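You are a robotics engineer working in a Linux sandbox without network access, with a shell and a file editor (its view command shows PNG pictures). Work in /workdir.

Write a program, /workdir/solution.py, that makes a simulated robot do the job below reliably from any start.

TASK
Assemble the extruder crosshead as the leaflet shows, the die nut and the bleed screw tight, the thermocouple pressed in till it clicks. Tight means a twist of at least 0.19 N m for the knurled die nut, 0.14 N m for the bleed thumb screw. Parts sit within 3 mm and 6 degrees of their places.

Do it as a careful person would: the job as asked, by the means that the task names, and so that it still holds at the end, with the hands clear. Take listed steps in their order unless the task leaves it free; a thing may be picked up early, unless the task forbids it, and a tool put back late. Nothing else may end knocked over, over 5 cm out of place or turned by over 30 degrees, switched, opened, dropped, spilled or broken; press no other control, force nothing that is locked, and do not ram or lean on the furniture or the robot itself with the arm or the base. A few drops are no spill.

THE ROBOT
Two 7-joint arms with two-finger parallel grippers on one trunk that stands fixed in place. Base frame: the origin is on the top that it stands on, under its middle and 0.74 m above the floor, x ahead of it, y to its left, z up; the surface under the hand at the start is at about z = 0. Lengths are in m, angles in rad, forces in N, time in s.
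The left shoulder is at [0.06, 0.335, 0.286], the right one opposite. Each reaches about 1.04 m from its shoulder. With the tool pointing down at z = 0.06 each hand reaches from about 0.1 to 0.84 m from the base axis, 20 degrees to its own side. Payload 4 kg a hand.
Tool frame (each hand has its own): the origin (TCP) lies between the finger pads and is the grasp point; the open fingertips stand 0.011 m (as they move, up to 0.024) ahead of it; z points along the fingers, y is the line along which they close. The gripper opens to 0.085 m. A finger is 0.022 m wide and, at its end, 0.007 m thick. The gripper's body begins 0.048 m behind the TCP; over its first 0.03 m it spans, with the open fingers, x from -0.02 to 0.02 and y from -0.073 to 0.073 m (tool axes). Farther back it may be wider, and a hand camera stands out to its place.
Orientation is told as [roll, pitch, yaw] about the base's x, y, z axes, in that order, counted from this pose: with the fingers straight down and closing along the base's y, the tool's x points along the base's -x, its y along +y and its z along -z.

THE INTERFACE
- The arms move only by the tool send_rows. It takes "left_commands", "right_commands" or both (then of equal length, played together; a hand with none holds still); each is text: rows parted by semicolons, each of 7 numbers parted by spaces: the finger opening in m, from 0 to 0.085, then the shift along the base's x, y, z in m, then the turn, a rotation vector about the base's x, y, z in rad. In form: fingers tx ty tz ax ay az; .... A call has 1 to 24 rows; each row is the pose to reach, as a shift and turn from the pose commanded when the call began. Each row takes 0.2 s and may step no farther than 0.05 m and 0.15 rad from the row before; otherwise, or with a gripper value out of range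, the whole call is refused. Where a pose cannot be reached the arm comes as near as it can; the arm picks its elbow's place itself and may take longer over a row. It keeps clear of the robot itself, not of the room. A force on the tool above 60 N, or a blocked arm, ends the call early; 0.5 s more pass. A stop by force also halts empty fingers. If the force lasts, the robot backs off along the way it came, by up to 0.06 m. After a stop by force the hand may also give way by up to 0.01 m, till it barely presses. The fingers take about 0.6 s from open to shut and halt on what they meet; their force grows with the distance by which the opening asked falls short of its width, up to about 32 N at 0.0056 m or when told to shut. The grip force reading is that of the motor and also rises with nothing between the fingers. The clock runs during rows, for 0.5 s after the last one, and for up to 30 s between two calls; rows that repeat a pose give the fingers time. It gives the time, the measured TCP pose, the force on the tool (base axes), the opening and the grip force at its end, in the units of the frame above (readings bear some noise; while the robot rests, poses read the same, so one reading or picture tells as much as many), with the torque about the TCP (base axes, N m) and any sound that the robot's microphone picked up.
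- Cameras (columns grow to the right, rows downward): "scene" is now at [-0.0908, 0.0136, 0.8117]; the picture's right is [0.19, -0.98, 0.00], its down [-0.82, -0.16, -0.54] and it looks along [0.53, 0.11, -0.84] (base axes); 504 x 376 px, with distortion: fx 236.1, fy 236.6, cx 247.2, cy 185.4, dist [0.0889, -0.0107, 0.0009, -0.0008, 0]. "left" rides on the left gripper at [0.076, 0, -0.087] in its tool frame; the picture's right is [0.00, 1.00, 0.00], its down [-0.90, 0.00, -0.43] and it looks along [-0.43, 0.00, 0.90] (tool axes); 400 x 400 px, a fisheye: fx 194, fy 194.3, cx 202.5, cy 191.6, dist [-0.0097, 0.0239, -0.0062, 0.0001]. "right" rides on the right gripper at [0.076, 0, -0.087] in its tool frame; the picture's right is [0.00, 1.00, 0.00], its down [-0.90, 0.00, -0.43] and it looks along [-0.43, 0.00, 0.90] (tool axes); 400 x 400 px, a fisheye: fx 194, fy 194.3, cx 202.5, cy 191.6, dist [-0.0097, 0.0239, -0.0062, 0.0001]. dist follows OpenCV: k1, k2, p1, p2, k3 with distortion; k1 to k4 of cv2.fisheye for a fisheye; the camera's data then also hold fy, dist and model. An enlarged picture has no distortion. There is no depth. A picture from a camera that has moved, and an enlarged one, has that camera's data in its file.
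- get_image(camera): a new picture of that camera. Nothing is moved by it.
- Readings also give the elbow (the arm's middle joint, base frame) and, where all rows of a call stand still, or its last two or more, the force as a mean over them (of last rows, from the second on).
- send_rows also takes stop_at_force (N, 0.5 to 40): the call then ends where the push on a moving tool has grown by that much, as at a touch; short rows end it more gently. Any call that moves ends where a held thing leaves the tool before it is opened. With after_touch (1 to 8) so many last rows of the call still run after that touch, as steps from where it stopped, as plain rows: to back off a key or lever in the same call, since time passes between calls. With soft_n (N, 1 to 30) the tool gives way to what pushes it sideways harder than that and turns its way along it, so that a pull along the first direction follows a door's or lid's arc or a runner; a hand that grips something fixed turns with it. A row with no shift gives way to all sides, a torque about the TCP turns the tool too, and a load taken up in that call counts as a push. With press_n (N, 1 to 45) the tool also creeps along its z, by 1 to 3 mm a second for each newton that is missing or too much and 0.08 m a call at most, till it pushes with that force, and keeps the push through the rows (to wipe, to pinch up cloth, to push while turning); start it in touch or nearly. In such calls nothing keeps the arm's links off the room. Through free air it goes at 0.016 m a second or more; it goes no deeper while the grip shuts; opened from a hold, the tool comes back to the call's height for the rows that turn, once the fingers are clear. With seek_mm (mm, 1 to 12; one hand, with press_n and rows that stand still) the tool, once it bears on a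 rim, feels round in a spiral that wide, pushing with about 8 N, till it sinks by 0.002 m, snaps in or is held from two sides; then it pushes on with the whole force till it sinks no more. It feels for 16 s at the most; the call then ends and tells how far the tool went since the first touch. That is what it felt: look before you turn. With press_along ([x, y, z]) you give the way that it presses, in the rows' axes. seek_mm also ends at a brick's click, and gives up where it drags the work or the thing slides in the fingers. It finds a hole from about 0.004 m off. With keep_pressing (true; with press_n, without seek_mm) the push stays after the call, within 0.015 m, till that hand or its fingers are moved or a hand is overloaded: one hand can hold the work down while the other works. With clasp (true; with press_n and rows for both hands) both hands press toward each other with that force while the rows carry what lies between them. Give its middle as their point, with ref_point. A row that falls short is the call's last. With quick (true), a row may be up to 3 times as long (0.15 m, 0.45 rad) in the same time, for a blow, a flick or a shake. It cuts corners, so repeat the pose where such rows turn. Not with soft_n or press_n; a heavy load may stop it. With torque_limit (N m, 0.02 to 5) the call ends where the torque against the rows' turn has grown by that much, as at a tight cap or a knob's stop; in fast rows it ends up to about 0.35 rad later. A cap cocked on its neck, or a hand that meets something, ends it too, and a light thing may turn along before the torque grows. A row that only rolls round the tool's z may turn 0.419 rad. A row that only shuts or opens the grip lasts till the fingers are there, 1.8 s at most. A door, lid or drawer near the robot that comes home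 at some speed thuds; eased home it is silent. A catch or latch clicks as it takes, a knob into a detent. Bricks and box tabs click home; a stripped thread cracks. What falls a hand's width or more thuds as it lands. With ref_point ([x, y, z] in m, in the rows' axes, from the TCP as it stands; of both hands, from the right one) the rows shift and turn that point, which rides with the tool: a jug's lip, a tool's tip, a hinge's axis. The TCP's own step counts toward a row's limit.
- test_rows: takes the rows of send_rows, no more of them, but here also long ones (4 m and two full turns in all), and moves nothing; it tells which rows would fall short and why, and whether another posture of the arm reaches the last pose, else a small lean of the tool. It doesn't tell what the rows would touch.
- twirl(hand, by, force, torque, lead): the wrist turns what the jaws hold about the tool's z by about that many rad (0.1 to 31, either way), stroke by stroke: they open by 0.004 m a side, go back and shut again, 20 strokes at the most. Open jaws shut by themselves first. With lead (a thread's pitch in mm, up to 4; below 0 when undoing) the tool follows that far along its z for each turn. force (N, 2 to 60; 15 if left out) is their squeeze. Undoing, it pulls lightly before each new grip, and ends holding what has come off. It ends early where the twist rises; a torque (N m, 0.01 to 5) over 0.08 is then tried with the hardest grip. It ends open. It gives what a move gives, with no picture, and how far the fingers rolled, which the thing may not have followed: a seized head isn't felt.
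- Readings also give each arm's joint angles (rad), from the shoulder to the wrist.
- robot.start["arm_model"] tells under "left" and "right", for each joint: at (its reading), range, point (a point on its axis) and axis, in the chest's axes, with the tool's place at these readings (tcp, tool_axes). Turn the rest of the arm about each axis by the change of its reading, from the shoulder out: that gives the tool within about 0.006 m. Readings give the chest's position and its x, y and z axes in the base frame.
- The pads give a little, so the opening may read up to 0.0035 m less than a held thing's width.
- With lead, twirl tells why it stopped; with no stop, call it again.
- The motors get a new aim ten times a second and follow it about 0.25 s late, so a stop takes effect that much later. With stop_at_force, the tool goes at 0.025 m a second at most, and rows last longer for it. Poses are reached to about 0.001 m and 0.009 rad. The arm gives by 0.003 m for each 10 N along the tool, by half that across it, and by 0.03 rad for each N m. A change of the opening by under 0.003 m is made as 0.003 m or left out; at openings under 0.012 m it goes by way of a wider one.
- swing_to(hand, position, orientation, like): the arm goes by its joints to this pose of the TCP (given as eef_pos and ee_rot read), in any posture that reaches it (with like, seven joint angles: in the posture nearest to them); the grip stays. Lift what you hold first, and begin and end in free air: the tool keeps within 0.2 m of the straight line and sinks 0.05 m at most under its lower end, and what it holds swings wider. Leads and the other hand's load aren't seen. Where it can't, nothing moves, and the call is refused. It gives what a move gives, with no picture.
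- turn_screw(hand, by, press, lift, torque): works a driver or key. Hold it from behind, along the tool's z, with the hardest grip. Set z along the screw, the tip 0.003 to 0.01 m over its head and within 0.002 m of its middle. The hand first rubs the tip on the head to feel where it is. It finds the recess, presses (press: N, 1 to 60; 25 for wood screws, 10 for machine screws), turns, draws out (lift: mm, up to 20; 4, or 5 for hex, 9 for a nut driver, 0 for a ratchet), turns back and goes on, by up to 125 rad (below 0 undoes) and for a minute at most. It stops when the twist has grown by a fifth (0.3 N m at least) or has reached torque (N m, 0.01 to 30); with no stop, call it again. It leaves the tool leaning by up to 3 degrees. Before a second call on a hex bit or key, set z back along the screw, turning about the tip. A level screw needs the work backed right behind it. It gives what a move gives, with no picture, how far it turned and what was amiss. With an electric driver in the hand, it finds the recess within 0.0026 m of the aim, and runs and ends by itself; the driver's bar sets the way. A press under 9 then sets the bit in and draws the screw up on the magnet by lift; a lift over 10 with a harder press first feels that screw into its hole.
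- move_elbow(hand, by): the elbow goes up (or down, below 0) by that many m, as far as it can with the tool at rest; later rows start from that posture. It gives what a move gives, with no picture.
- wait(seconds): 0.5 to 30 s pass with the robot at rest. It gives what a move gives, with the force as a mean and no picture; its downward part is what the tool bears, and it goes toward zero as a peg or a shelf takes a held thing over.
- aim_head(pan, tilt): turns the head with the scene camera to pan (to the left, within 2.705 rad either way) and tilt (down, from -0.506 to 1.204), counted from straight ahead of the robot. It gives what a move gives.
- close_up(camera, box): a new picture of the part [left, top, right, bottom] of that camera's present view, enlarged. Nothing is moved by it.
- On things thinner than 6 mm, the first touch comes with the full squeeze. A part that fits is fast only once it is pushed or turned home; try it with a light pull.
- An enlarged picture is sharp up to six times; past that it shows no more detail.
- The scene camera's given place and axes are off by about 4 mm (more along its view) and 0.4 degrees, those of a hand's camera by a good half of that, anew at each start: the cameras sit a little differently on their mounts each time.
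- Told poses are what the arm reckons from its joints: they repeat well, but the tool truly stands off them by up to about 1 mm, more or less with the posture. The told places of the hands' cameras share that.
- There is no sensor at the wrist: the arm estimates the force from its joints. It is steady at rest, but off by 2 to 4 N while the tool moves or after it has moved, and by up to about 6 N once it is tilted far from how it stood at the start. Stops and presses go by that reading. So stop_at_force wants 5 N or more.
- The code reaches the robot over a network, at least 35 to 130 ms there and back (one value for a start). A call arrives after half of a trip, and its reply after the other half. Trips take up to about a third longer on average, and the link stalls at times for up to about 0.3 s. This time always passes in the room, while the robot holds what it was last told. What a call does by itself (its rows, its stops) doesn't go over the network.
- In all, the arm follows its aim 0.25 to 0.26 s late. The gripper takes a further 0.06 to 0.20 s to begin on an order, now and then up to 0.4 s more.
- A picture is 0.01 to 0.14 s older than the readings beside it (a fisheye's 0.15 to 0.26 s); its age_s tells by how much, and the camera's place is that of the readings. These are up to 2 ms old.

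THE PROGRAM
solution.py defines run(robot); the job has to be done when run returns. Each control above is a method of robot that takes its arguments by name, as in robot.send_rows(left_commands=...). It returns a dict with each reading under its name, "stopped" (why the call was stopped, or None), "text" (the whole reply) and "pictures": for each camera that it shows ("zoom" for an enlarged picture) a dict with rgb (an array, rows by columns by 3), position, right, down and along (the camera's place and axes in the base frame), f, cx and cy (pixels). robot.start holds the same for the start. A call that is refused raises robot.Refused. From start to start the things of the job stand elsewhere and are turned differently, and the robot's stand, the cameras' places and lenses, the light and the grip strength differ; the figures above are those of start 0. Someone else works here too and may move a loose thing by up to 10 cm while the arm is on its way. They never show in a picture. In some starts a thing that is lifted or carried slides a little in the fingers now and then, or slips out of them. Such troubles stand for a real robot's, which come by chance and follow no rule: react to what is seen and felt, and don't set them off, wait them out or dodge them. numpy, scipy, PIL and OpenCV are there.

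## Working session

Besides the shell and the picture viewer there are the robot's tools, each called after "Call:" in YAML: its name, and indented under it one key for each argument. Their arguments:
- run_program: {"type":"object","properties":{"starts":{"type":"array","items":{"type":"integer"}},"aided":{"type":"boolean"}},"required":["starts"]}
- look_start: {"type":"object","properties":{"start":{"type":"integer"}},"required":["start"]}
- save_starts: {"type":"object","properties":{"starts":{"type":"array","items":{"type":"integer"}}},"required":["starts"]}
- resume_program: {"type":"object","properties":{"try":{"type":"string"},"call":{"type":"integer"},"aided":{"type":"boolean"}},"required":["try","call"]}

Start 0 reads:
time_s: 0.0
left_eef_pos: [0.4254, 0.1761, 0.3148]
left_ee_rot: [0.0, -0.001, 0.003]
left_wrist_force: [0.0, 0.0, 0.0]
left_moment: [0.0, 0.0, 0.0]
left_width: 0.0852
left_grip_force: 0.2
left_joint angles: [-0.045, 0.265, -0.576, 1.573, 0.148, 1.346, 2.592]
left_elbow: [0.166, 0.341, 0.6929]
right_eef_pos: [0.4165, -0.1952, 0.3356]
right_ee_rot: [0.002, -0.002, 0.0]
right_wrist_force: [0.0, 0.0, 0.0]
right_moment: [0.0, 0.0, 0.0]
right_width: 0.0852
right_grip_force: 0.1
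right_joint angles: [-0.319, 0.271, -0.885, 1.557, 0.209, 1.412, 2.562]
right_elbow: [0.1601, -0.3711, 0.693]
chest position: [-0.0001, -0.0001, 0.2857]
chest axes: [[1.0, 0.0004, 0.0], [-0.0004, 1.0, 0.0], [0.0, 0.0, 1.0]]
head pan, tilt: [0.195, 0.997]
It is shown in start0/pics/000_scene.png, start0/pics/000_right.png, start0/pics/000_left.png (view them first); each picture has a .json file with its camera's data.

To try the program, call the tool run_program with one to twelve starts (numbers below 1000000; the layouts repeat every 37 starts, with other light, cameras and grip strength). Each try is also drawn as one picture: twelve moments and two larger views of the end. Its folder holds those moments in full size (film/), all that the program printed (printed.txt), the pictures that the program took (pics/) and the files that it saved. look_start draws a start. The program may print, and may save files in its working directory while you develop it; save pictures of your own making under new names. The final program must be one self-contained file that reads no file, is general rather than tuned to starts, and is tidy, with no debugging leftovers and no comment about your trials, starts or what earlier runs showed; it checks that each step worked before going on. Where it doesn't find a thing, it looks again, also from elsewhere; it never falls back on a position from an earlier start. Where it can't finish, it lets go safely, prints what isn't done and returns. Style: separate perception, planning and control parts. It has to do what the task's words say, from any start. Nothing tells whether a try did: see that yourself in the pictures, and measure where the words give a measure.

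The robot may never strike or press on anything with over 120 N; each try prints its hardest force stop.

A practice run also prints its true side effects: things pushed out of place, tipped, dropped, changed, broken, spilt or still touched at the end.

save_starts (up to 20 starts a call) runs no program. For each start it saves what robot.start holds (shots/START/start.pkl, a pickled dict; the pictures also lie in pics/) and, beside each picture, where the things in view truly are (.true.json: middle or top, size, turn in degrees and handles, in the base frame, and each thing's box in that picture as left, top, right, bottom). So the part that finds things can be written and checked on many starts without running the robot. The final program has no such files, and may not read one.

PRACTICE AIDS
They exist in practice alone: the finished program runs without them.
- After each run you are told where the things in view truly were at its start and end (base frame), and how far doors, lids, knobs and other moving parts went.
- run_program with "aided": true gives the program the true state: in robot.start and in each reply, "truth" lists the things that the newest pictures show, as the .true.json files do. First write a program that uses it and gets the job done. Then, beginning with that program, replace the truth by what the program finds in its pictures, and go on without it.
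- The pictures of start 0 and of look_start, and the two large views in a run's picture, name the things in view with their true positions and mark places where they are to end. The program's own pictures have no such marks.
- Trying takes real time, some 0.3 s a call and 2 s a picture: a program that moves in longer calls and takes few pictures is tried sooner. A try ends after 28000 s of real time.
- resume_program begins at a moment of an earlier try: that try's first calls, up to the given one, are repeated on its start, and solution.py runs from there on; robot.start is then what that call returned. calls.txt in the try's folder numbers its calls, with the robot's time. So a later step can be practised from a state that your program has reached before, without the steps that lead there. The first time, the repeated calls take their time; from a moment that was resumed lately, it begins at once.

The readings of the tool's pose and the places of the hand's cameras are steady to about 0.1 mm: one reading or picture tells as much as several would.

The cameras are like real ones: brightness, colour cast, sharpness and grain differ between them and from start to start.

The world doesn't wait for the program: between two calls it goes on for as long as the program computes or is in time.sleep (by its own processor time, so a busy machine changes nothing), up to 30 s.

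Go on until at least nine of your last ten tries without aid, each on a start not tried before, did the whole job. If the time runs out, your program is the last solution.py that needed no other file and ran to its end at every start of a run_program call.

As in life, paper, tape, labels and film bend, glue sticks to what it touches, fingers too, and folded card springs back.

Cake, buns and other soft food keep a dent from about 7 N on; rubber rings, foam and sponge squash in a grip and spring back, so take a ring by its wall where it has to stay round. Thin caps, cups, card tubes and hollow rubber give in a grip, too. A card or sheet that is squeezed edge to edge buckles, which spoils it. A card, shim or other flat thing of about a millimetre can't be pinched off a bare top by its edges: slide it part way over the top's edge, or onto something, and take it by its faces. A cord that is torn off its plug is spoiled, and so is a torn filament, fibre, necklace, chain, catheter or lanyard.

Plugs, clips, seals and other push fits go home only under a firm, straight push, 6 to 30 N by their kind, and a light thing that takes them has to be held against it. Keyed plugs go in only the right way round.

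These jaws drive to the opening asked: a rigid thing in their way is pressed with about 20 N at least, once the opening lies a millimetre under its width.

```bash
cd /workdir && ls -laR . | head -50 && cat start0/pics/*.json && nproc && free -g && python3 -c "import cv2, scipy, numpy; print(cv2.__version__, scipy.__version__, numpy.__version__)"
```

```text
.:
total 16
drwxr-xr-x  4 agent agent 4096 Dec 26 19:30 .
drwxr-xr-x 22 root  root  4096 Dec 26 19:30 ..
drwxr-xr-x  2 agent agent 4096 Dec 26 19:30 pics
drwxr-xr-x  3 agent agent 4096 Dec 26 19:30 start0

./pics:
total 8
drwxr-xr-x 2 agent agent 4096 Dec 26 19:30 .
drwxr-xr-x 4 agent agent 4096 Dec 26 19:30 ..

./start0:
total 12
drwxr-xr-x 3 agent agent 4096 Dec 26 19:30 .
drwxr-xr-x 4 agent agent 4096 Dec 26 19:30 ..
drwxr-xr-x 2 agent agent 4096 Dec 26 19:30 pics

./start0/pics:
total 736
drwxr-xr-x 2 agent agent   4096 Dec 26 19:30 .
drwxr-xr-x 3 agent agent   4096 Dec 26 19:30 ..
-rw-r--r-- 1 agent agent    273 Jan  1  1970 000_left.json
-rw-r--r-- 1 agent agent 230498 Jan  1  1970 000_left.png
-rw-r--r-- 1 agent agent    273 Jan  1  1970 000_right.json
-rw-r--r-- 1 agent agent 218891 Jan  1  1970 000_right.png
-rw-r--r-- 1 agent agent    278 Jan  1  1970 000_scene.json
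-rw-r--r-- 1 agent agent 277876 Jan  1  1970 000_scene.png
{"position": [0.3487, 0.1764, 0.4014], "right": [-0.0046, 1.0, -0.0009], "down": [0.9015, 0.0045, 0.4327], "along": [0.4327, 0.0012, -0.9015], "f": 194.0, "cx": 202.5, "cy": 191.6, "fy": 194.3, "dist": [-0.0097, 0.0239, -0.0062, 0.0001], "model": "fisheye", "age_s": 0.195}{"position": [0.3405, -0.1954, 0.4222], "right": [-0.0023, 1.0, 0.0006], "down": [0.9018, 0.0019, 0.4321], "along": [0.4321, 0.0015, -0.9018], "f": 194.0, "cx": 202.5, "cy": 191.6, "fy": 194.3, "dist": [-0.0097, 0.0239, -0.0062, 0.0001], "model": "fisheye", "age_s": 0.181}{"position": [-0.0908, 0.0136, 0.8117], "right": [0.1946, -0.9809, 0.0], "down": [-0.8238, -0.1634, -0.5428], "along": [0.5324, 0.1056, -0.8398], "f": 236.1, "cx": 247.2, "cy": 185.4, "fy": 236.6, "dist": [0.0889, -0.0107, 0.0009, -0.0008, 0], "model": "radial", "age_s": 0.022}2
               total        used        free      shared  buff/cache   available
Mem:               3           0           3           0           0           3
Swap:              0           0           0
4.12.0 1.16.1 2.3.5
```

View /workdir/start0/pics/000_scene.png

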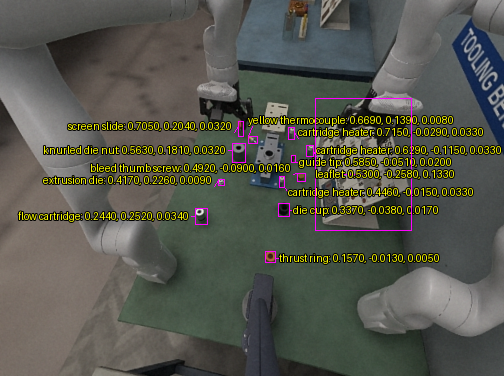

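View /workdir/start0/pics/000_right.png

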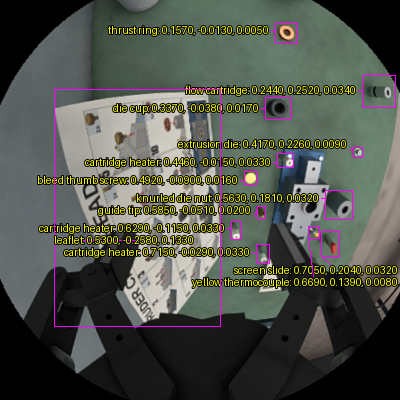

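View /workdir/start0/pics/000_left.png

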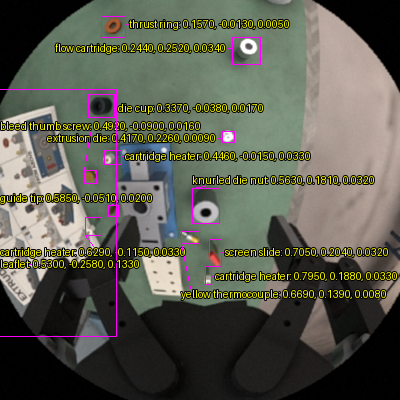

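Call:
save_starts:
  starts: [0,1,2,3,4,5,6,7,8,9,10,11,12,13,14,15,16,17,18,19]

```text
shots/0: start.pkl, pics/000_scene.true.json, pics/000_right.true.json, pics/000_left.true.json
shots/1: start.pkl, pics/000_scene.true.json, pics/000_right.true.json, pics/000_left.true.json
shots/2: start.pkl, pics/000_scene.true.json, pics/000_right.true.json, pics/000_left.true.json
shots/3: start.pkl, pics/000_scene.true.json, pics/000_right.true.json, pics/000_left.true.json
shots/4: start.pkl, pics/000_scene.true.json, pics/000_right.true.json, pics/000_left.true.json
shots/5: start.pkl, pics/000_scene.true.json, pics/000_right.true.json, pics/000_left.true.json
shots/6: start.pkl, pics/000_scene.true.json, pics/000_right.true.json, pics/000_left.true.json
shots/7: start.pkl, pics/000_scene.true.json, pics/000_right.true.json, pics/000_left.true.json
shots/8: start.pkl, pics/000_scene.true.json, pics/000_right.true.json, pics/000_left.true.json
shots/9: start.pkl, pics/000_scene.true.json, pics/000_right.true.json, pics/000_left.true.json
shots/10: start.pkl, pics/000_scene.true.json, pics/000_right.true.json, pics/000_left.true.json
shots/11: start.pkl, pics/000_scene.true.json, pics/000_right.true.json, pics/000_left.true.json
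shots/12: start.pkl, pics/000_scene.true.json, pics/000_right.true.json, pics/000_left.true.json
shots/13: start.pkl, pics/000_scene.true.json, pics/000_right.true.json, pics/000_left.true.json
shots/14: start.pkl, pics/000_scene.true.json, pics/000_right.true.json, pics/000_left.true.json
shots/15: start.pkl, pics/000_scene.true.json, pics/000_right.true.json, pics/000_left.true.json
shots/16: start.pkl, pics/000_scene.true.json, pics/000_right.true.json, pics/000_left.true.json
shots/17: start.pkl, pics/000_scene.true.json, pics/000_right.true.json, pics/000_left.true.json
shots/18: start.pkl, pics/000_scene.true.json, pics/000_right.true.json, pics/000_left.true.json
shots/19: start.pkl, pics/000_scene.true.json, pics/000_right.true.json, pics/000_left.true.json
```

Call:
save_starts:
  starts: [20,21,22,23,24,25,26,27,28,29,30,31,32,33,34,35,36]

```text
shots/20: start.pkl, pics/000_scene.true.json, pics/000_right.true.json, pics/000_left.true.json
shots/21: start.pkl, pics/000_scene.true.json, pics/000_right.true.json, pics/000_left.true.json
shots/22: start.pkl, pics/000_scene.true.json, pics/000_right.true.json, pics/000_left.true.json
shots/23: start.pkl, pics/000_scene.true.json, pics/000_right.true.json, pics/000_left.true.json
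shots/24: start.pkl, pics/000_scene.true.json, pics/000_right.true.json, pics/000_left.true.json
shots/25: start.pkl, pics/000_scene.true.json, pics/000_right.true.json, pics/000_left.true.json
shots/26: start.pkl, pics/000_scene.true.json, pics/000_right.true.json, pics/000_left.true.json
shots/27: start.pkl, pics/000_scene.true.json, pics/000_right.true.json, pics/000_left.true.json
shots/28: start.pkl, pics/000_scene.true.json, pics/000_right.true.json, pics/000_left.true.json
shots/29: start.pkl, pics/000_scene.true.json, pics/000_right.true.json, pics/000_left.true.json
shots/30: start.pkl, pics/000_scene.true.json, pics/000_right.true.json, pics/000_left.true.json
shots/31: start.pkl, pics/000_scene.true.json, pics/000_right.true.json, pics/000_left.true.json
shots/32: start.pkl, pics/000_scene.true.json, pics/000_right.true.json, pics/000_left.true.json
shots/33: start.pkl, pics/000_scene.true.json, pics/000_right.true.json, pics/000_left.true.json
shots/34: start.pkl, pics/000_scene.true.json, pics/000_right.true.json, pics/000_left.true.json
shots/35: start.pkl, pics/000_scene.true.json, pics/000_right.true.json, pics/000_left.true.json
shots/36: start.pkl, pics/000_scene.true.json, pics/000_right.true.json, pics/000_left.true.json
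```

```bash
cd /workdir && ls -R shots/0 && cat shots/0/pics/000_scene.true.json && echo && python3 -c "
import pickle
s=pickle.load(open('shots/0/start.pkl','rb'))
for k,v in s.items():
    if k=='pictures':
        for c,p in v.items(): print(c,{a:(b if a!='rgb' else b.shape) for a,b in p.items()})
    else: print(repr(k),':',v)
"
```

```text
shots/0:
pics
start.pkl

shots/0/pics:
000_left.json
000_left.png
000_left.true.json
000_right.json
000_right.png
000_right.true.json
000_scene.json
000_scene.png
000_scene.true.json
{"time_s": 0.0, "things": [{"name": "cartridge heater", "centre": [0.715, -0.029, 0.033], "size": [0.017, 0.017, 0.066], "yaw": 92.0, "tilt": 0, "foot_top_z": [0.0, 0.066], "box": [288, 127, 294, 139]}, {"name": "cartridge heater", "centre": [0.629, -0.115, 0.033], "size": [0.017, 0.017, 0.066], "yaw": -79.0, "tilt": 0, "foot_top_z": [0.0, 0.066], "box": [306, 145, 313, 156]}, {"name": "cartridge heater", "centre": [0.795, 0.188, 0.033], "size": [0.017, 0.017, 0.066], "yaw": 115.0, "tilt": 0, "foot_top_z": [0.0, 0.066]}, {"name": "cartridge heater", "centre": [0.446, -0.015, 0.033], "size": [0.017, 0.017, 0.066], "yaw": 71.0, "tilt": 0, "foot_top_z": [0.0, 0.066], "box": [279, 176, 284, 187]}, {"name": "screen slide", "centre": [0.705, 0.204, 0.032], "size": [0.014, 0.04, 0.063], "yaw": 119.0, "tilt": 0, "foot_top_z": [0.0, 0.063], "box": [238, 121, 243, 136]}, {"name": "flow cartridge", "centre": [0.244, 0.252, 0.034], "size": [0.03, 0.03, 0.068], "yaw": -163.0, "tilt": 0, "foot_top_z": [0.0, 0.068], "box": [195, 208, 207, 224]}, {"name": "guide tip", "centre": [0.585, -0.051, 0.02], "size": [0.016, 0.016, 0.04], "yaw": 128.0, "tilt": 0, "foot_top_z": [0.0, 0.041], "box": [291, 155, 295, 162]}, {"name": "die cup", "centre": [0.337, -0.038, 0.017],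 "size": [0.038, 0.038, 0.034], "yaw": -130.0, "tilt": 0, "foot_top_z": [0.0, 0.034], "box": [278, 203, 289, 216]}, {"name": "extrusion die", "centre": [0.417, 0.226, 0.009], "size": [0.022, 0.022, 0.018], "yaw": 160.0, "tilt": 0, "foot_top_z": [0.0, 0.018], "box": [218, 179, 224, 185]}, {"name": "thrust ring", "centre": [0.157, -0.013, 0.005], "size": [0.036, 0.036, 0.009], "yaw": 102.0, "tilt": 0, "foot_top_z": [0.0, 0.009], "box": [265, 251, 275, 262]}, {"name": "knurled die nut", "centre": [0.563, 0.181, 0.032], "size": [0.054, 0.054, 0.063], "yaw": -54.0, "tilt": 0, "foot_top_z": [0.0, 0.063], "box": [232, 143, 245, 162]}, {"name": "yellow thermocouple", "centre": [0.669, 0.139, 0.008], "size": [0.016, 0.016, 0.052], "yaw": 51.0, "tilt": 93, "foot_top_z": [-0.001, 0.018], "box": [248, 136, 257, 143]}, {"name": "bleed thumb screw", "centre": [0.492, -0.09, 0.016], "size": [0.026, 0.026, 0.031], "yaw": -47.0, "tilt": 0, "foot_top_z": [0.0, 0.031], "box": [297, 173, 305, 181]}, {"name": "leaflet", "centre": [0.53, -0.258, 0.133], "size": [0.42, 0.193, 0.265], "yaw": -174.0, "tilt": 0, "foot_top_z": [0.0, 0.265], "box": [315, 98, 411, 230]}]}
'stopped' : None
'text' : time_s: 0.0
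left_eef_pos: [0.4254, 0.1761, 0.3148]
left_ee_rot: [0.0, -0.001, 0.003]
left_wrist_force: [0.0, 0.0, 0.0]
left_moment: [0.0, 0.0, 0.0]
left_width: 0.0852
left_grip_force: 0.2
left_joint angles: [-0.045, 0.265, -0.576, 1.573, 0.148, 1.346, 2.592]
left_elbow: [0.166, 0.341, 0.6929]
right_eef_pos: [0.4165, -0.1952, 0.3356]
right_ee_rot: [0.002, -0.002, 0.0]
right_wrist_force: [0.0, 0.0, 0.0]
right_moment: [0.0, 0.0, 0.0]
right_width: 0.0852
right_grip_force: 0.1
right_joint angles: [-0.319, 0.271, -0.885, 1.557, 0.209, 1.412, 2.562]
right_elbow: [0.1601, -0.3711, 0.693]
chest position: [-0.0001, -0.0001, 0.2857]
chest axes: [[1.0, 0.0004, 0.0], [-0.0004, 1.0, 0.0], [0.0, 0.0, 1.0]]
head pan, tilt: [0.195, 0.997]
'time_s' : 0.0
'left_eef_pos' : [0.4254, 0.1761, 0.3148]
'left_ee_rot' : [0.0, -0.001, 0.003]
'left_wrist_force' : [0.0, 0.0, 0.0]
'left_moment' : [0.0, 0.0, 0.0]
'left_width' : 0.0852
'left_grip_force' : 0.2
'left_joint angles' : [-0.045, 0.265, -0.576, 1.573, 0.148, 1.346, 2.592]
'left_elbow' : [0.166, 0.341, 0.6929]
'right_eef_pos' : [0.4165, -0.1952, 0.3356]
'right_ee_rot' : [0.002, -0.002, 0.0]
'right_wrist_force' : [0.0, 0.0, 0.0]
'right_moment' : [0.0, 0.0, 0.0]
'right_width' : 0.0852
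'right_grip_force' : 0.1
'right_joint angles' : [-0.319, 0.271, -0.885, 1.557, 0.209, 1.412, 2.562]
'right_elbow' : [0.1601, -0.3711, 0.693]
'chest position' : [-0.0001, -0.0001, 0.2857]
'chest axes' : [[1.0, 0.0004, 0.0], [-0.0004, 1.0, 0.0], [0.0, 0.0, 1.0]]
'head pan, tilt' : [0.195, 0.997]
scene {'position': array([-0.0908,  0.0136,  0.8117]), 'right': array([ 0.1946, -0.9809,  0.    ]), 'down': array([-0.8238, -0.1634, -0.5428]), 'along': array([ 0.5324,  0.1056, -0.8398]), 'f': 236.1, 'cx': 247.2, 'cy': 185.4, 'fy': 236.6, 'dist': array([ 0.0889, -0.0107,  0.0009, -0.0008,  0.    ]), 'model': 'radial', 'age_s': 0.022, 'rgb': (376, 504, 3)}
right {'position': array([ 0.3405, -0.1954,  0.4222]), 'right': array([-2.3e-03,  1.0e+00,  6.0e-04]), 'down': array([0.9018, 0.0019, 0.4321]), 'along': array([ 0.4321,  0.0015, -0.9018]), 'f': 194.0, 'cx': 202.5, 'cy': 191.6, 'fy': 194.3, 'dist': array([-0.0097,  0.0239, -0.0062,  0.0001]), 'model': 'fisheye', 'age_s': 0.181, 'rgb': (400, 400, 3)}
left {'position': array([0.3487, 0.1764, 0.4014]), 'right': array([-4.6e-03,  1.0e+00, -9.0e-04]), 'down': array([0.9015, 0.0045, 0.4327]), 'along': array([ 0.4327,  0.0012, -0.9015]), 'f': 194.0, 'cx': 202.5, 'cy': 191.6, 'fy': 194.3, 'dist': array([-0.0097,  0.0239, -0.0062,  0.0001]), 'model': 'fisheye', 'age_s': 0.195, 'rgb': (400, 400, 3)}
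'arm_model' : {'left': {'at': [-0.04503, 0.26512, -0.57613, 1.57237, 0.14765, 1.34617, 2.59146], 'range': [[-3.05433, 3.05433], [-2.19911, 2.19911], [-3.05433, 3.05433], [0.03491, 2.53073], [-3.05433, 3.05433], [-2.04204, 2.04204], [-3.05433, 3.05433]], 'point': [[0.06, 0.33, -0.1283], [0.0598, 0.3354, 0.0], [0.1146, 0.3442, 0.2031], [0.1665, 0.3412, 0.407], [0.3369, 0.2299, 0.3618], [0.425, 0.1759, 0.3383], [0.4252, 0.1757, 0.1709]], 'axis': [[0.0, 0.0, -1.0], [-0.045, 0.999, 0.0], [0.2618, 0.0118, 0.965], [0.4875, 0.8614, -0.1428], [0.8325, -0.5078, -0.2213], [0.5209, 0.8536, 0.0007], [0.0016, -0.0002, -1.0]], 'slides': [False, False, False, False, False, False, False], 'tcp': [0.4254, 0.1757, 0.0288], 'tool_axes': [[-1.0, -0.0023, -0.0016], [-0.0023, 1.0, -0.0002], [0.0016, -0.0002, -1.0]]}, 'right': {'at': [-0.31992, 0.27, -0.88418, 1.55701, 0.20996, 1.41284, 2.56267], 'range': [[-3.05433, 3.05433], [-2.19911, 2.19911], [-3.05433, 3.05433], [0.03491, 2.53073], [-3.05433, 3.05433], [-2.04204, 2.04204], [-3.05433, 3.05433]], 'point': [[0.06, -0.33, -0.1283], [0.0583, -0.3351, 0.0], [0.1096, -0.3588, 0.2028], [0.1596, -0.3711, 0.4069], [0.3286, -0.2531, 0.3757], [0.4161, -0.1956, 0.3592], [0.4162, -0.1953, 0.1918]], 'axis': [[0.0, 0.0, 1.0], [0.3145, 0.9493, 0.0], [-0.2531, 0.0839, -0.9638], [-0.5082, 0.8362, 0.2062], [-0.8267, -0.5407, 0.1557], [-0.5474, 0.8369, 0.0003], [-0.0012, -0.0012, 1.0]], 'slides': [False, False, False, False, False, False, False], 'tcp': [0.4164, -0.1951, 0.0497], 'tool_axes': [[-1.0, -0.0003, -0.0012], [-0.0003, 1.0, 0.0012], [0.0012, 0.0012, -1.0]]}}
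```

```bash
cd /workdir && python3 -c "
import json,pickle
import numpy as np, cv2
for s in range(37):
    T={}
    for c in ['scene','left','right']:
        for t in json.load(open(f'shots/{s}/pics/000_{c}.true.json'))['things']:
            T[(t['name'],tuple(t['centre']))]=t
    print(s, '; '.join('%s %.2f %.2f %d%s'%(t['name'].split()[-1][:5] if t['name']!='flow cartridge' else 'flow',t['centre'][0],t['centre'][1],t['yaw'],' T%d'%t['tilt'] if t['tilt'] else '') for t in T.values()))
ims=[cv2.imread(f'shots/{s}/pics/000_scene.png') for s in range(12)]
cv2.imwrite('pics/m0.png',np.vstack([np.hstack(ims[i*3:i*3+3]) for i in range(4)]))
"
```

```text
0 heate 0.71 -0.03 92; heate 0.63 -0.12 -79; heate 0.80 0.19 115; heate 0.45 -0.01 71; slide 0.70 0.20 119; flow 0.24 0.25 -163; tip 0.58 -0.05 128; cup 0.34 -0.04 -130; die 0.42 0.23 160; ring 0.16 -0.01 102; nut 0.56 0.18 -54; therm 0.67 0.14 51 T93; screw 0.49 -0.09 -47; leafl 0.53 -0.26 -174
1 heate 0.34 0.54 -55; heate 0.33 0.43 83; heate 0.44 0.13 160; heate 0.49 0.28 0; slide 0.57 0.23 41; flow 0.28 0.30 -77; tip 0.45 0.18 -88; cup 0.26 0.05 56; die 0.05 -0.07 164; ring 0.36 0.06 -18; nut 0.26 -0.08 -155; therm 0.56 0.60 -24 T93; screw 0.61 0.28 -56; leafl 0.64 0.07 -129
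2 heate 0.42 0.28 -18; heate 0.30 0.08 -129; heate 0.15 0.35 116; heate 0.37 -0.10 50; slide 0.38 0.14 89; flow 0.13 0.05 -96; tip 0.41 -0.04 172; cup 0.14 -0.26 51; die 0.43 -0.22 88; ring 0.23 -0.25 -113; nut 0.30 -0.23 149; therm 0.11 -0.03 31 T93; screw 0.13 -0.09 -173; leafl 0.56 0.02 -89
3 heate 0.29 0.32 9; heate 0.27 0.18 -32; heate 0.32 0.20 146; heate -0.00 0.41 96; slide 0.12 0.49 100; flow 0.16 -0.03 49; tip 0.29 0.25 23; cup 0.14 0.03 -26; die 0.20 0.04 -85; ring 0.10 -0.14 -113; nut 0.09 0.17 -9; therm 0.32 0.52 -109 T93; screw 0.08 0.58 -122; leafl 0.48 0.33 -101
4 heate 0.70 -0.05 -79; heate 0.61 -0.11 5; heate 0.87 0.17 157; heate 0.48 0.22 -75; slide 0.77 -0.21 1; flow 0.36 -0.03 161; tip 0.65 0.23 137; cup 0.22 0.27 1; die 0.27 0.05 -49; ring 0.33 0.07 162; nut 0.22 0.14 -113; therm 0.81 -0.12 49 T93; screw 0.50 0.15 -161; leafl 0.49 -0.26 175
5 heate 0.14 0.07 -20; heate 0.36 0.20 65; heate 0.09 0.15 -135; heate 0.07 0.10 33; slide 0.39 0.01 -6; flow 0.15 -0.23 -97; tip 0.15 0.22 -40; cup 0.29 -0.28 -91; die 0.27 -0.23 153; ring 0.05 -0.20 -162; nut 0.38 -0.23 -89; therm 0.34 0.30 -114 T93; screw 0.38 -0.07 92; leafl 0.54 0.06 -95
6 heate 0.05 0.14 113; heate 0.04 0.41 -92; heate 0.21 0.26 -34; heate 0.32 0.14 -85; slide 0.27 0.53 -17; flow 0.15 -0.26 111; tip 0.32 0.23 -118; cup -0.01 -0.22 -171; die 0.20 -0.11 -74; ring 0.13 -0.15 158; nut 0.23 -0.19 -172; therm 0.11 0.16 -151 T93; screw 0.30 0.27 93; leafl 0.48 0.03 -97
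7 heate 0.62 0.12 143; heate 0.87 -0.06 89; heate 0.50 -0.12 -103; heate 0.72 0.21 138; slide 0.77 -0.05 -83; flow 0.56 0.12 -38; tip 0.69 -0.11 -109; cup 0.46 -0.04 -80; die 0.36 0.17 35; ring 0.39 0.00 -169; nut 0.28 0.21 114; therm 0.82 0.23 -27 T93; screw 0.64 -0.07 -14; leafl 0.59 -0.24 -179
8 heate 0.06 0.12 -40; heate 0.14 -0.12 -18; heate 0.15 -0.00 128; heate 0.37 -0.16 49; slide 0.04 0.18 17; flow 0.36 -0.48 -68; tip 0.08 0.01 23; cup 0.26 -0.45 4; die 0.33 -0.34 164; ring 0.15 -0.37 -55; nut 0.20 -0.59 142; therm 0.33 0.04 -101 T93; screw 0.31 0.28 -1; leafl 0.55 -0.19 -98
9 heate 0.37 -0.03 146; heate 0.39 0.03 113; heate 0.36 -0.10 -36; heate 0.18 0.21 42; slide 0.11 -0.12 131; flow 0.16 -0.56 -24; tip 0.34 0.04 114; cup 0.30 -0.34 -63; die 0.12 -0.19 35; ring 0.31 -0.45 71; nut 0.36 -0.20 73; therm 0.05 -0.13 108 T93; screw 0.19 0.29 -89; leafl 0.55 -0.09 -93
10 heate 0.43 0.33 -95; heate 0.43 0.18 139; heate 0.33 -0.13 -94; heate 0.10 0.16 -145; slide 0.36 0.05 143; flow 0.20 -0.25 -145; tip 0.36 0.16 85; cup 0.26 -0.26 112; die 0.37 -0.01 52; ring 0.11 -0.23 -101; nut 0.12 -0.11 33; therm 0.13 0.01 -46 T93; screw 0.12 0.24 -152; leafl 0.53 -0.06 -88
11 heate 0.11 0.21 114; heate 0.17 -0.09 163; heate 0.38 0.11 0; heate 0.04 0.09 174; slide 0.31 0.19 -171; flow 0.26 -0.40 -101; tip 0.34 0.03 -94; cup 0.36 -0.17 127; die 0.12 -0.08 167; ring 0.14 -0.26 -140; nut 0.36 -0.03 91; therm 0.13 0.03 31 T93; screw 0.31 0.26 -138; leafl 0.56 -0.05 -96
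12 heate 0.13 -0.01 58 T1; heate 0.03 -0.09 -89; heate 0.12 0.23 38; heate 0.23 0.14 -2; slide 0.27 0.25 57; flow 0.22 -0.51 -74; tip 0.26 -0.04 83; cup 0.02 -0.45 79; die 0.16 -0.36 66; ring 0.03 -0.19 -148; nut 0.27 -0.14 111; screw 0.09 -0.02 -34; leafl 0.43 -0.10 -91
13 heate 0.57 -0.04 169; heate 0.72 0.11 166; heate 0.93 0.06 149; heate 0.47 -0.09 179; slide 0.77 0.20 115; flow 0.48 0.13 -52; tip 0.83 -0.03 -42; cup 0.41 0.19 128; die 0.32 -0.08 -15; ring 0.17 0.15 65; nut 0.33 0.24 -16; therm 0.85 0.08 23; screw 0.68 -0.04 -160; leafl 0.58 -0.27 -170
14 heate 0.12 0.01 -116; heate 0.38 0.07 -23; heate 0.04 0.15 -1; heate 0.40 0.11 11; slide 0.39 0.16 146; flow 0.27 -0.21 158; tip 0.32 0.37 127; cup 0.36 -0.11 80; die 0.23 -0.43 -157; ring 0.24 -0.50 170; nut 0.20 -0.30 40; therm 0.33 -0.04 104 T93; screw 0.16 0.04 -71 T180; leafl 0.56 -0.06 -84
15 heate 0.33 0.37 -136; heate 0.34 0.42 -131; heate 0.15 0.55 -143; heate 0.20 0.68 131; slide 0.06 0.41 50; flow 0.38 0.15 -75; tip 0.35 0.47 -60; cup 0.25 0.04 30; die 0.07 -0.10 19; ring 0.12 -0.22 -117; nut 0.13 0.12 -81; therm -0.00 0.51 2 T93; screw 0.37 0.53 13; leafl 0.54 0.26 -90
16 heate 0.10 -0.07 64; heate 0.37 -0.12 -44; heate 0.10 0.08 1; heate 0.34 -0.20 -148; slide 0.39 0.01 -32; flow 0.25 -0.37 131; tip 0.46 0.03 -99; cup 0.14 -0.15 63; die 0.41 -0.35 64; ring 0.23 -0.48 177; nut 0.12 -0.48 122; therm 0.32 0.11 -96 T93; screw 0.28 0.26 -21; leafl 0.55 -0.25 -87
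17 heate 0.33 0.16 86; heate 0.14 0.09 160; heate 0.07 0.24 38; heate 0.47 0.24 31; slide 0.32 0.22 62; flow 0.25 -0.28 119; tip 0.18 0.21 48; cup 0.08 -0.18 -16; die 0.19 -0.36 -48; ring 0.21 -0.46 52; nut 0.10 -0.10 83; therm 0.46 0.30 -2 T93; screw 0.15 -0.03 10; leafl 0.48 -0.03 -83
18 heate 0.45 0.23 166; heate 0.42 0.31 67; heate 0.38 0.26 -16; heate 0.36 0.13 95; slide 0.31 0.48 82; flow 0.35 0.02 116; tip 0.18 0.04 118; cup 0.17 -0.24 50; die 0.24 -0.30 -46; ring 0.30 -0.19 145; nut 0.36 -0.07 64; therm 0.09 0.20 -150 T93; screw 0.22 0.35 145 T17; leafl 0.53 -0.07 -92
19 heate 0.66 0.42 152; heate 0.19 0.43 -83; heate 0.53 0.32 75; heate 0.32 0.07 65; slide 0.45 0.49 -76; flow 0.26 0.06 57; tip 0.29 0.09 -128; cup 0.12 -0.17 16; die 0.21 0.28 13; ring 0.03 0.12 -91; nut 0.13 -0.01 51; therm 0.43 0.55 -162 T93; screw 0.13 0.20 160; leafl 0.51 0.07 -134
20 heate 0.36 -0.09 5; heate 0.24 -0.01 -139 T1; heate 0.04 0.07 0; heate 0.40 -0.12 -116; slide 0.41 0.29 -3; flow 0.23 -0.32 164; tip 0.31 0.17 106; cup 0.38 -0.20 -160; die 0.26 -0.57 -148; ring 0.29 -0.42 117; nut 0.15 -0.42 143; therm 0.11 0.02 -164 T93; screw 0.24 0.26 -75; leafl 0.55 -0.05 -89
21 heate 0.94 -0.06 -115; heate 0.64 0.19 -65; heate 0.78 -0.04 54; heate 0.67 -0.07 -167; slide 0.75 0.22 8; flow 0.61 -0.05 166; tip 0.55 -0.03 48; cup 0.27 0.20 -126; die 0.50 0.18 -55; ring 0.42 0.17 -58; nut 0.21 -0.00 41; screw 0.73 0.14 2; leafl 0.56 -0.20 179
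22 heate 0.08 0.22 145; heate 0.38 0.33 7; heate 0.39 0.29 -132; heate 0.11 0.08 106; slide 0.25 0.52 30; flow 0.22 -0.29 -46; tip 0.32 -0.04 11; cup 0.07 -0.23 -57; die 0.30 -0.37 61; ring 0.24 -0.20 -18; nut 0.33 -0.15 75; therm 0.39 0.24 -177 T93; screw 0.34 0.13 -109; leafl 0.54 -0.04 -83
23 heate 0.20 0.35 105; heate 0.36 0.14 165; heate 0.18 0.13 -15; heate 0.41 -0.01 118; slide 0.34 0.23 -67; flow 0.29 -0.32 170; tip 0.19 0.03 -27; cup 0.37 -0.33 -71; die 0.39 -0.26 163; ring 0.15 -0.35 154; nut 0.37 -0.20 7; therm 0.32 0.38 -30 T93; screw 0.14 0.15 99; leafl 0.56 -0.05 -95
24 heate 0.17 0.30 18; heate 0.18 0.25 -13; heate 0.32 0.21 37; heate 0.13 -0.08 74; slide 0.12 0.23 91; flow 0.34 -0.27 -86; tip 0.21 0.14 54; cup 0.23 -0.30 -106; die 0.23 -0.36 -28; ring 0.01 -0.18 -100; nut 0.36 0.12 -17; therm 0.38 0.21 -98 T93; screw 0.14 -0.03 124; leafl 0.55 0.04 -82
25 heate 0.81 -0.04 9; heate 0.62 0.17 -58; heate 0.75 -0.05 -27; heate 0.65 -0.07 44; slide 0.70 -0.10 -9; flow 0.48 -0.08 -3; tip 0.67 0.15 20; cup 0.37 -0.01 -157; die 0.20 0.19 66; ring 0.16 0.07 -121; nut 0.29 0.17 -76; therm 0.80 -0.11 -171 T93; screw 0.76 -0.12 3; leafl 0.44 -0.24 -176
26 heate 0.33 0.32 -116; heate 0.22 0.12 160; heate 0.04 0.11 -101; heate 0.31 0.15 147; slide 0.17 0.01 120; flow 0.33 -0.02 59; tip 0.40 -0.01 -86; cup 0.27 -0.30 168; die 0.41 -0.26 -53; ring 0.26 -0.45 -161; nut 0.43 -0.33 -102; therm 0.17 0.11 97 T93; screw 0.29 0.39 -180; leafl 0.56 -0.06 -96
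27 heate 0.38 0.19 14; heate 0.15 -0.15 -117; heate 0.27 0.39 103; heate 0.09 0.25 -49; slide 0.35 0.14 -55; flow 0.18 -0.48 138; tip 0.18 0.35 80; cup 0.18 -0.23 31; die 0.33 -0.09 -43; ring 0.10 -0.24 -54; nut 0.31 -0.26 -2; therm 0.43 0.23 151 T93; screw 0.20 0.09 34; leafl 0.56 -0.05 -76
28 heate 0.30 0.29 73; heate 0.14 0.27 -104; heate 0.06 -0.11 -34; heate 0.04 0.15 -61; slide 0.29 0.22 160; flow 0.28 -0.04 117; tip 0.14 0.22 -56; cup 0.35 -0.34 34; die 0.30 -0.27 -103; ring 0.35 -0.46 57; nut 0.10 -0.43 -180; therm 0.32 0.10 74 T93; screw 0.17 0.15 -75 T15; leafl 0.48 0.05 -98
29 heate 0.41 0.22 -118; heate 0.12 0.07 -54; heate 0.34 0.02 -83; heate 0.17 -0.11 -123; slide 0.18 0.42 65; flow 0.28 -0.35 170; tip 0.12 0.18 -85; cup 0.17 -0.21 165; die 0.36 -0.42 -102; ring 0.21 -0.27 92; nut 0.04 -0.12 150; therm 0.20 0.10 -173 T93; screw 0.17 -0.03 -49; leafl 0.53 -0.08 -74
30 heate 0.34 0.39 -32; heate 0.44 0.41 -46; heate 0.29 0.43 122; heate 0.36 0.15 116; slide 0.34 0.23 -107; flow 0.09 -0.07 -56; tip 0.11 0.15 92; cup 0.36 -0.38 -45; die 0.27 -0.39 173; ring 0.17 -0.24 127; nut 0.30 -0.15 91; therm 0.04 0.15 -44 T93; screw 0.39 0.06 147; leafl 0.55 0.07 -99
31 heate 0.70 -0.06 -92; heate 0.76 0.21 92; heate 0.94 -0.05 -78; heate 0.73 0.16 -72; slide 0.57 0.12 104; flow 0.32 -0.05 -89; tip 0.79 -0.08 41; cup 0.41 -0.07 73; die 0.33 0.13 -56; ring 0.13 -0.01 -166; nut 0.20 -0.14 -179; therm 0.53 -0.06 -98 T93; screw 0.64 -0.02 -54; leafl 0.54 -0.24 -171
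32 heate 0.62 0.18 32; heate 0.56 0.52 -62; heate 0.51 0.24 -153; heate 0.60 0.30 127; slide 0.36 0.55 -4; flow 0.33 0.06 -41; tip 0.47 0.19 135; cup 0.28 0.29 48; die 0.14 0.01 15; ring 0.03 0.14 34; nut 0.16 0.10 -62; therm 0.55 0.28 -86 T93; screw 0.47 0.49 -33; leafl 0.49 -0.04 -142
33 heate 0.49 0.15 102; heate 0.23 0.37 121; heate 0.28 0.29 -150; heate 0.70 0.45 121; slide 0.50 0.54 -58; flow 0.34 0.31 84; tip 0.45 0.40 -49; cup 0.26 -0.02 -45; die 0.40 0.11 117; ring 0.08 0.12 87; nut 0.18 0.12 -128; therm 0.55 0.22 162 T93; screw 0.62 0.29 -125; leafl 0.53 -0.02 -131
34 heate 0.60 0.27 -54; heate 0.66 0.40 129; heate 0.45 0.32 94; heate 0.61 0.34 -72; slide 0.45 0.57 -27; flow 0.24 -0.15 -30; tip 0.42 0.15 48; cup 0.02 0.11 82; die 0.24 0.07 162; ring 0.11 0.08 -41; nut 0.23 -0.01 -130; therm 0.50 0.25 55 T93; screw 0.50 0.47 85; leafl 0.58 0.04 -141
35 heate 0.09 0.07 -104; heate 0.31 0.19 -25; heate 0.30 0.10 176; heate 0.30 0.14 -141; slide 0.24 0.44 17; flow 0.20 -0.25 -105; tip 0.31 0.05 -107; cup 0.02 -0.12 48; die 0.23 -0.14 -81; ring 0.03 -0.24 56; nut 0.26 -0.34 -123; therm 0.11 0.14 150 T93; screw 0.31 0.23 -167 T180; leafl 0.49 0.08 -82
36 heate 0.29 -0.02 -9; heate 0.09 0.01 -137; heate 0.13 -0.13 -51; heate 0.27 0.25 126; slide 0.28 -0.12 59; flow 0.18 -0.45 -36; tip 0.28 -0.19 7; cup 0.16 -0.54 -84; die 0.05 -0.61 39; ring 0.07 -0.23 -91; nut 0.05 -0.50 134; therm 0.06 -0.14 163 T93; screw 0.27 0.12 -47; leafl 0.46 -0.08 -85
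```

View /workdir/pics/m0.png

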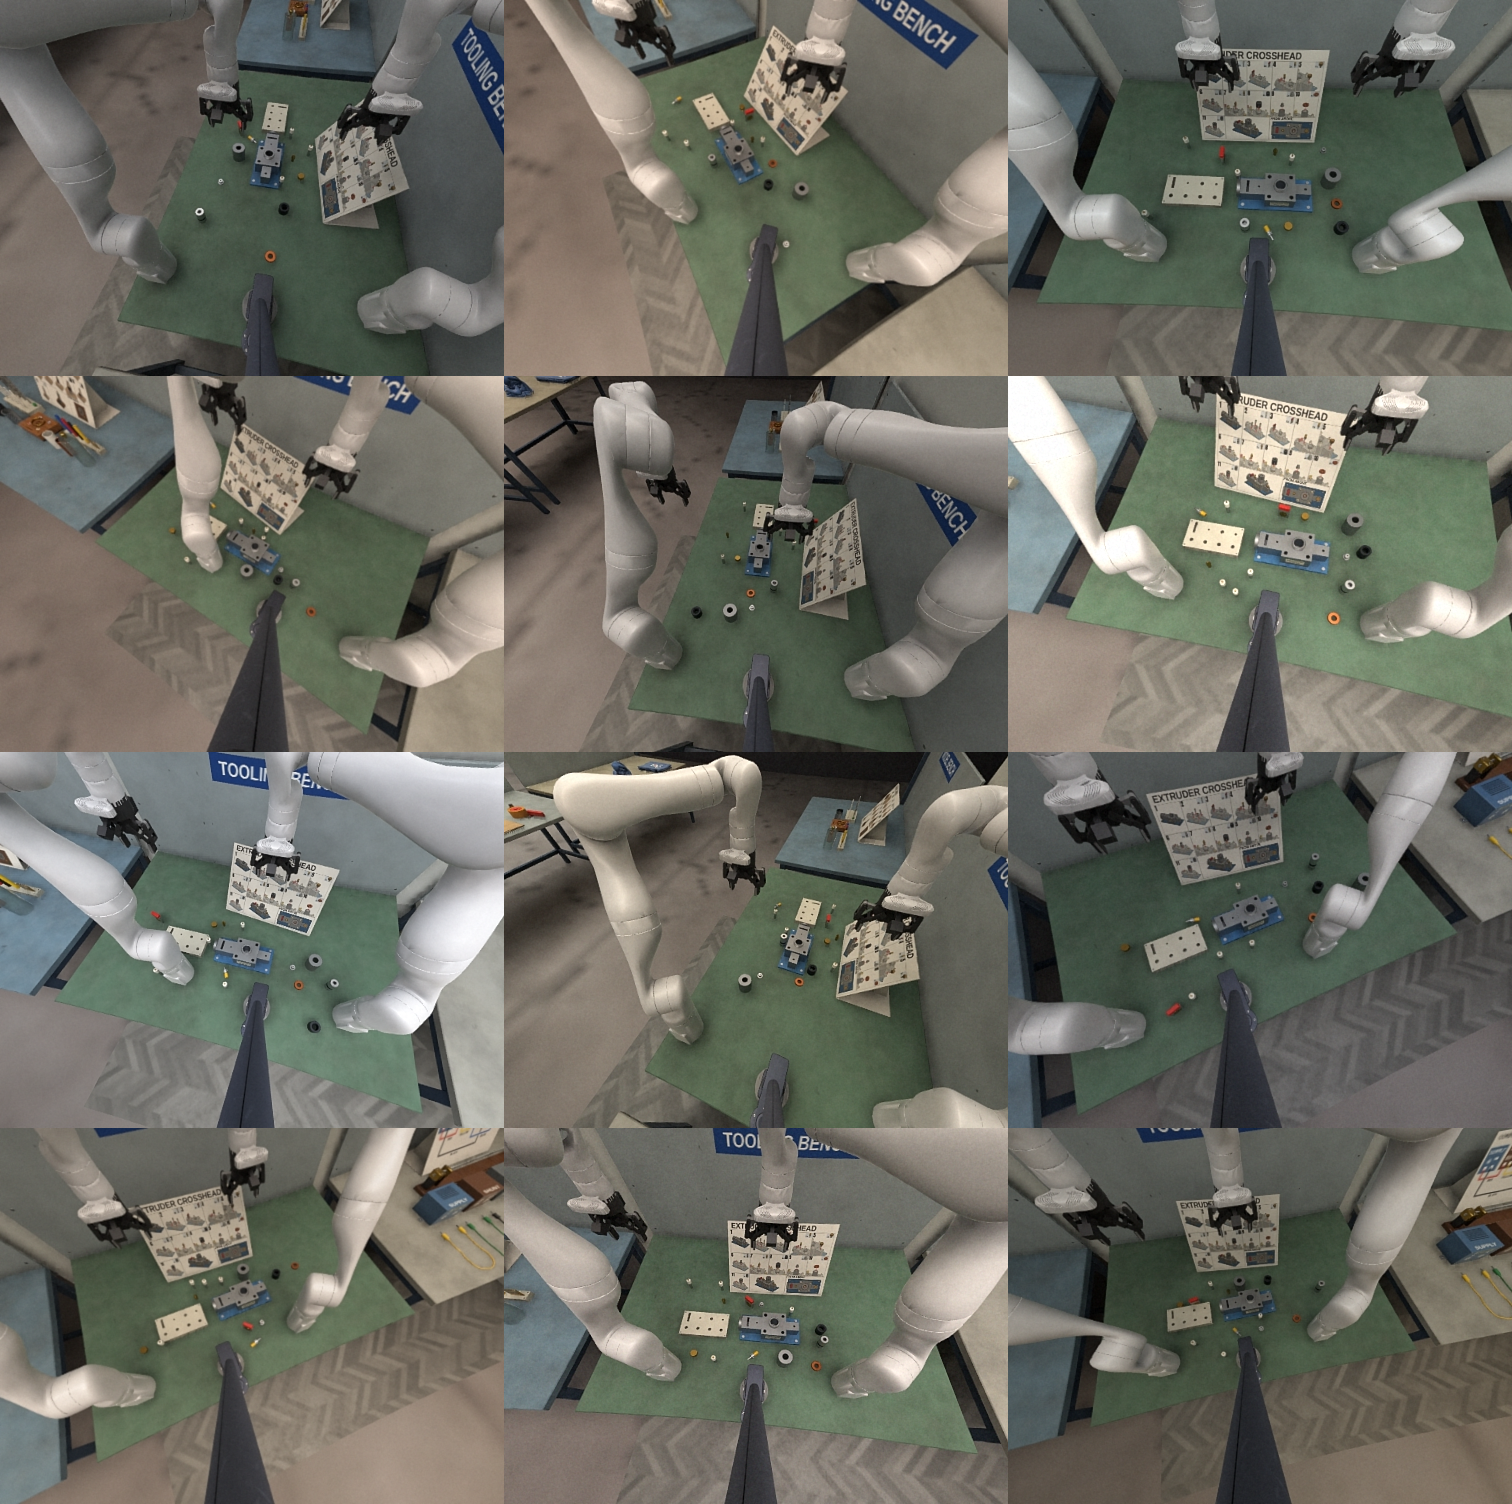

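```bash
cd /workdir && cat > solution.py <<'EOF'
import numpy as np, time
def run(robot):
    print(dir(robot))
    print(robot.start.keys())
    print(robot.start.get('truth'))
    r=robot.close_up(camera='scene', box=[200,20,350,150])
    print(r['text'])
    print({k:(v if k!='rgb' else v.shape) for k,v in r['pictures']['zoom'].items()})
    for x in range(3):
        for y in range(3):
            r=robot.close_up(camera='scene', box=[205+42*x,20+38*y,205+42*x+56,20+38*y+48])
    r=robot.close_up(camera='scene', box=[240,140,330,210])
    print({k:(v if k!='rgb' else v.shape) for k,v in r['pictures']['zoom'].items()})
    r=robot.close_up(camera='scene', box=[165,130,255,200])
    print(r['text'])
    r=robot.close_up(camera='scene', box=[310,125,390,205])
    r=robot.close_up(camera='left', box=[150,150,250,250])
    print(r['text'])
    print({k:(v if k!='rgb' else v.shape) for k,v in r['pictures']['zoom'].items()})
    print(r.get('truth'))
EOF
```

```text
(no output)
```

Call:
run_program:
  starts: [5]
  aided: true

```text
start 5: the program ran to its end; ended at 1 s after 14 calls; force stops 0; side effects: none; picture: runs/003_start5/film.png
truly, at the start (base frame, m): cartridge heater middle [0.135, 0.073, 0.033], turned -20.0 degrees; cartridge heater middle [0.365, 0.204, 0.033], turned 65.0 degrees; cartridge heater middle [0.085, 0.15, 0.033], turned -135.0 degrees; cartridge heater middle [0.065, 0.105, 0.033], turned 33.0 degrees; screen slide middle [0.386, 0.005, 0.032], turned -6.0 degrees; flow cartridge middle [0.149, -0.228, 0.034], turned -97.0 degrees; guide tip middle [0.146, 0.217, 0.02], turned -40.0 degrees; die cup middle [0.289, -0.281, 0.017], turned -91.0 degrees; extrusion die middle [0.265, -0.229, 0.009], turned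 153.0 degrees; thrust ring middle [0.053, -0.205, 0.005], turned -162.0 degrees; knurled die nut middle [0.377, -0.232, 0.032], turned -89.0 degrees; yellow thermocouple middle [0.342, 0.304, 0.008], turned -114.0 degrees; bleed thumb screw middle [0.383, -0.072, 0.016], turned 92.0 degrees; leaflet middle [0.539, 0.063, 0.133], turned -95.0 degrees
truly, at the end (base frame, m): cartridge heater middle [0.135, 0.073, 0.033], turned -20.0 degrees; cartridge heater middle [0.365, 0.204, 0.033], turned 65.0 degrees; cartridge heater middle [0.085, 0.15, 0.033], turned -135.0 degrees; cartridge heater middle [0.065, 0.105, 0.033], turned 33.0 degrees; screen slide middle [0.386, 0.005, 0.032], turned -6.0 degrees; flow cartridge middle [0.149, -0.228, 0.034], turned -97.0 degrees; guide tip middle [0.146, 0.217, 0.02], turned -40.0 degrees; die cup middle [0.289, -0.281, 0.017], turned -91.0 degrees; extrusion die middle [0.265, -0.229, 0.009], turned 153.0 degrees; thrust ring middle [0.053, -0.205, 0.005], turned -162.0 degrees; knurled die nut middle [0.377, -0.232, 0.032], turned -89.0 degrees; yellow thermocouple middle [0.342, 0.304, 0.008], turned -114.0 degrees; bleed thumb screw middle [0.383, -0.072, 0.016], turned 92.0 degrees; leaflet middle [0.539, 0.063, 0.133], turned -95.0 degrees
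]), 'along': array([ 0.3556,  0.0698, -0.932 ]), 'f': 1352.5, 'cx': 49.7, 'cy': 244.0, 'age_s': 0.09, 'rgb': (376, 504, 3)}
5.40 times; it has an f, cx and cy of its own
3.79 times; it has an f, cx and cy of its own
{'position': array([0.4121, 0.2388, 0.386 ]), 'right': array([ 1.3e-03,  1.0e+00, -4.0e-04]), 'down': array([ 0.9019, -0.001 ,  0.4321]), 'along': array([ 0.4321, -0.001 , -0.9019]), 'f': 734.3, 'cx': 210.2, 'cy': 164.8, 'age_s': 0.226, 'rgb': (400, 400, 3)}
[{'name': 'cartridge heater', 'centre': [0.135, 0.073, 0.033], 'size': [0.017, 0.017, 0.066], 'yaw': -20.0, 'tilt': 0, 'foot_top_z': [0.0, 0.066]}, {'name': 'cartridge heater', 'centre': [0.365, 0.204, 0.033], 'size': [0.017, 0.017, 0.066], 'yaw': 65.0, 'tilt': 0, 'foot_top_z': [0.0, 0.066]}, {'name': 'cartridge heater', 'centre': [0.085, 0.15, 0.033], 'size': [0.017, 0.017, 0.066], 'yaw': -135.0, 'tilt': 0, 'foot_top_z': [0.0, 0.066]}, {'name': 'cartridge heater', 'centre': [0.065, 0.105, 0.033], 'size': [0.017, 0.017, 0.066], 'yaw': 33.0, 'tilt': 0, 'foot_top_z': [0.0, 0.066]}, {'name': 'screen slide', 'centre': [0.386, 0.005, 0.032], 'size': [0.014, 0.04, 0.063], 'yaw': -6.0, 'tilt': 0, 'foot_top_z': [0.0, 0.063]}, {'name': 'flow cartridge', 'centre': [0.149, -0.228, 0.034], 'size': [0.03, 0.03, 0.068], 'yaw': -97.0, 'tilt': 0, 'foot_top_z': [0.0, 0.068]}, {'name': 'guide tip', 'centre': [0.146, 0.217, 0.02], 'size': [0.016, 0.016, 0.04], 'yaw': -40.0, 'tilt': 0, 'foot_top_z': [0.0, 0.041]}, {'name': 'die cup', 'centre': [0.289, -0.281, 0.017], 'size': [0.038, 0.038, 0.034], 'yaw': -91.0, 'tilt': 0, 'foot_top_z': [0.0, 0.034]}, {'name': 'extrusion die', 'centre': [0.265, -0.229, 0.009], 'size': [0.022, 0.022, 0.018], 'yaw': 153.0, 'tilt': 0, 'foot_top_z': [0.0, 0.018]}, {'name': 'thrust ring', 'centre':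 [0.053, -0.205, 0.005], 'size': [0.036, 0.036, 0.009], 'yaw': -162.0, 'tilt': 0, 'foot_top_z': [0.0, 0.009]}, {'name': 'knurled die nut', 'centre': [0.377, -0.232, 0.032], 'size': [0.054, 0.054, 0.063], 'yaw': -89.0, 'tilt': 0, 'foot_top_z': [0.0, 0.063]}, {'name': 'yellow thermocouple', 'centre': [0.342, 0.304, 0.008], 'size': [0.016, 0.016, 0.052], 'yaw': -114.0, 'tilt': 93, 'foot_top_z': [-0.001, 0.018]}, {'name': 'bleed thumb screw', 'centre': [0.383, -0.072, 0.016], 'size': [0.026, 0.026, 0.031], 'yaw': 92.0, 'tilt': 0, 'foot_top_z': [0.0, 0.031]}, {'name': 'leaflet', 'centre': [0.539, 0.063, 0.133], 'size': [0.42, 0.193, 0.265], 'yaw': -95.0, 'tilt': 0, 'foot_top_z': [0.0, 0.265]}]
```

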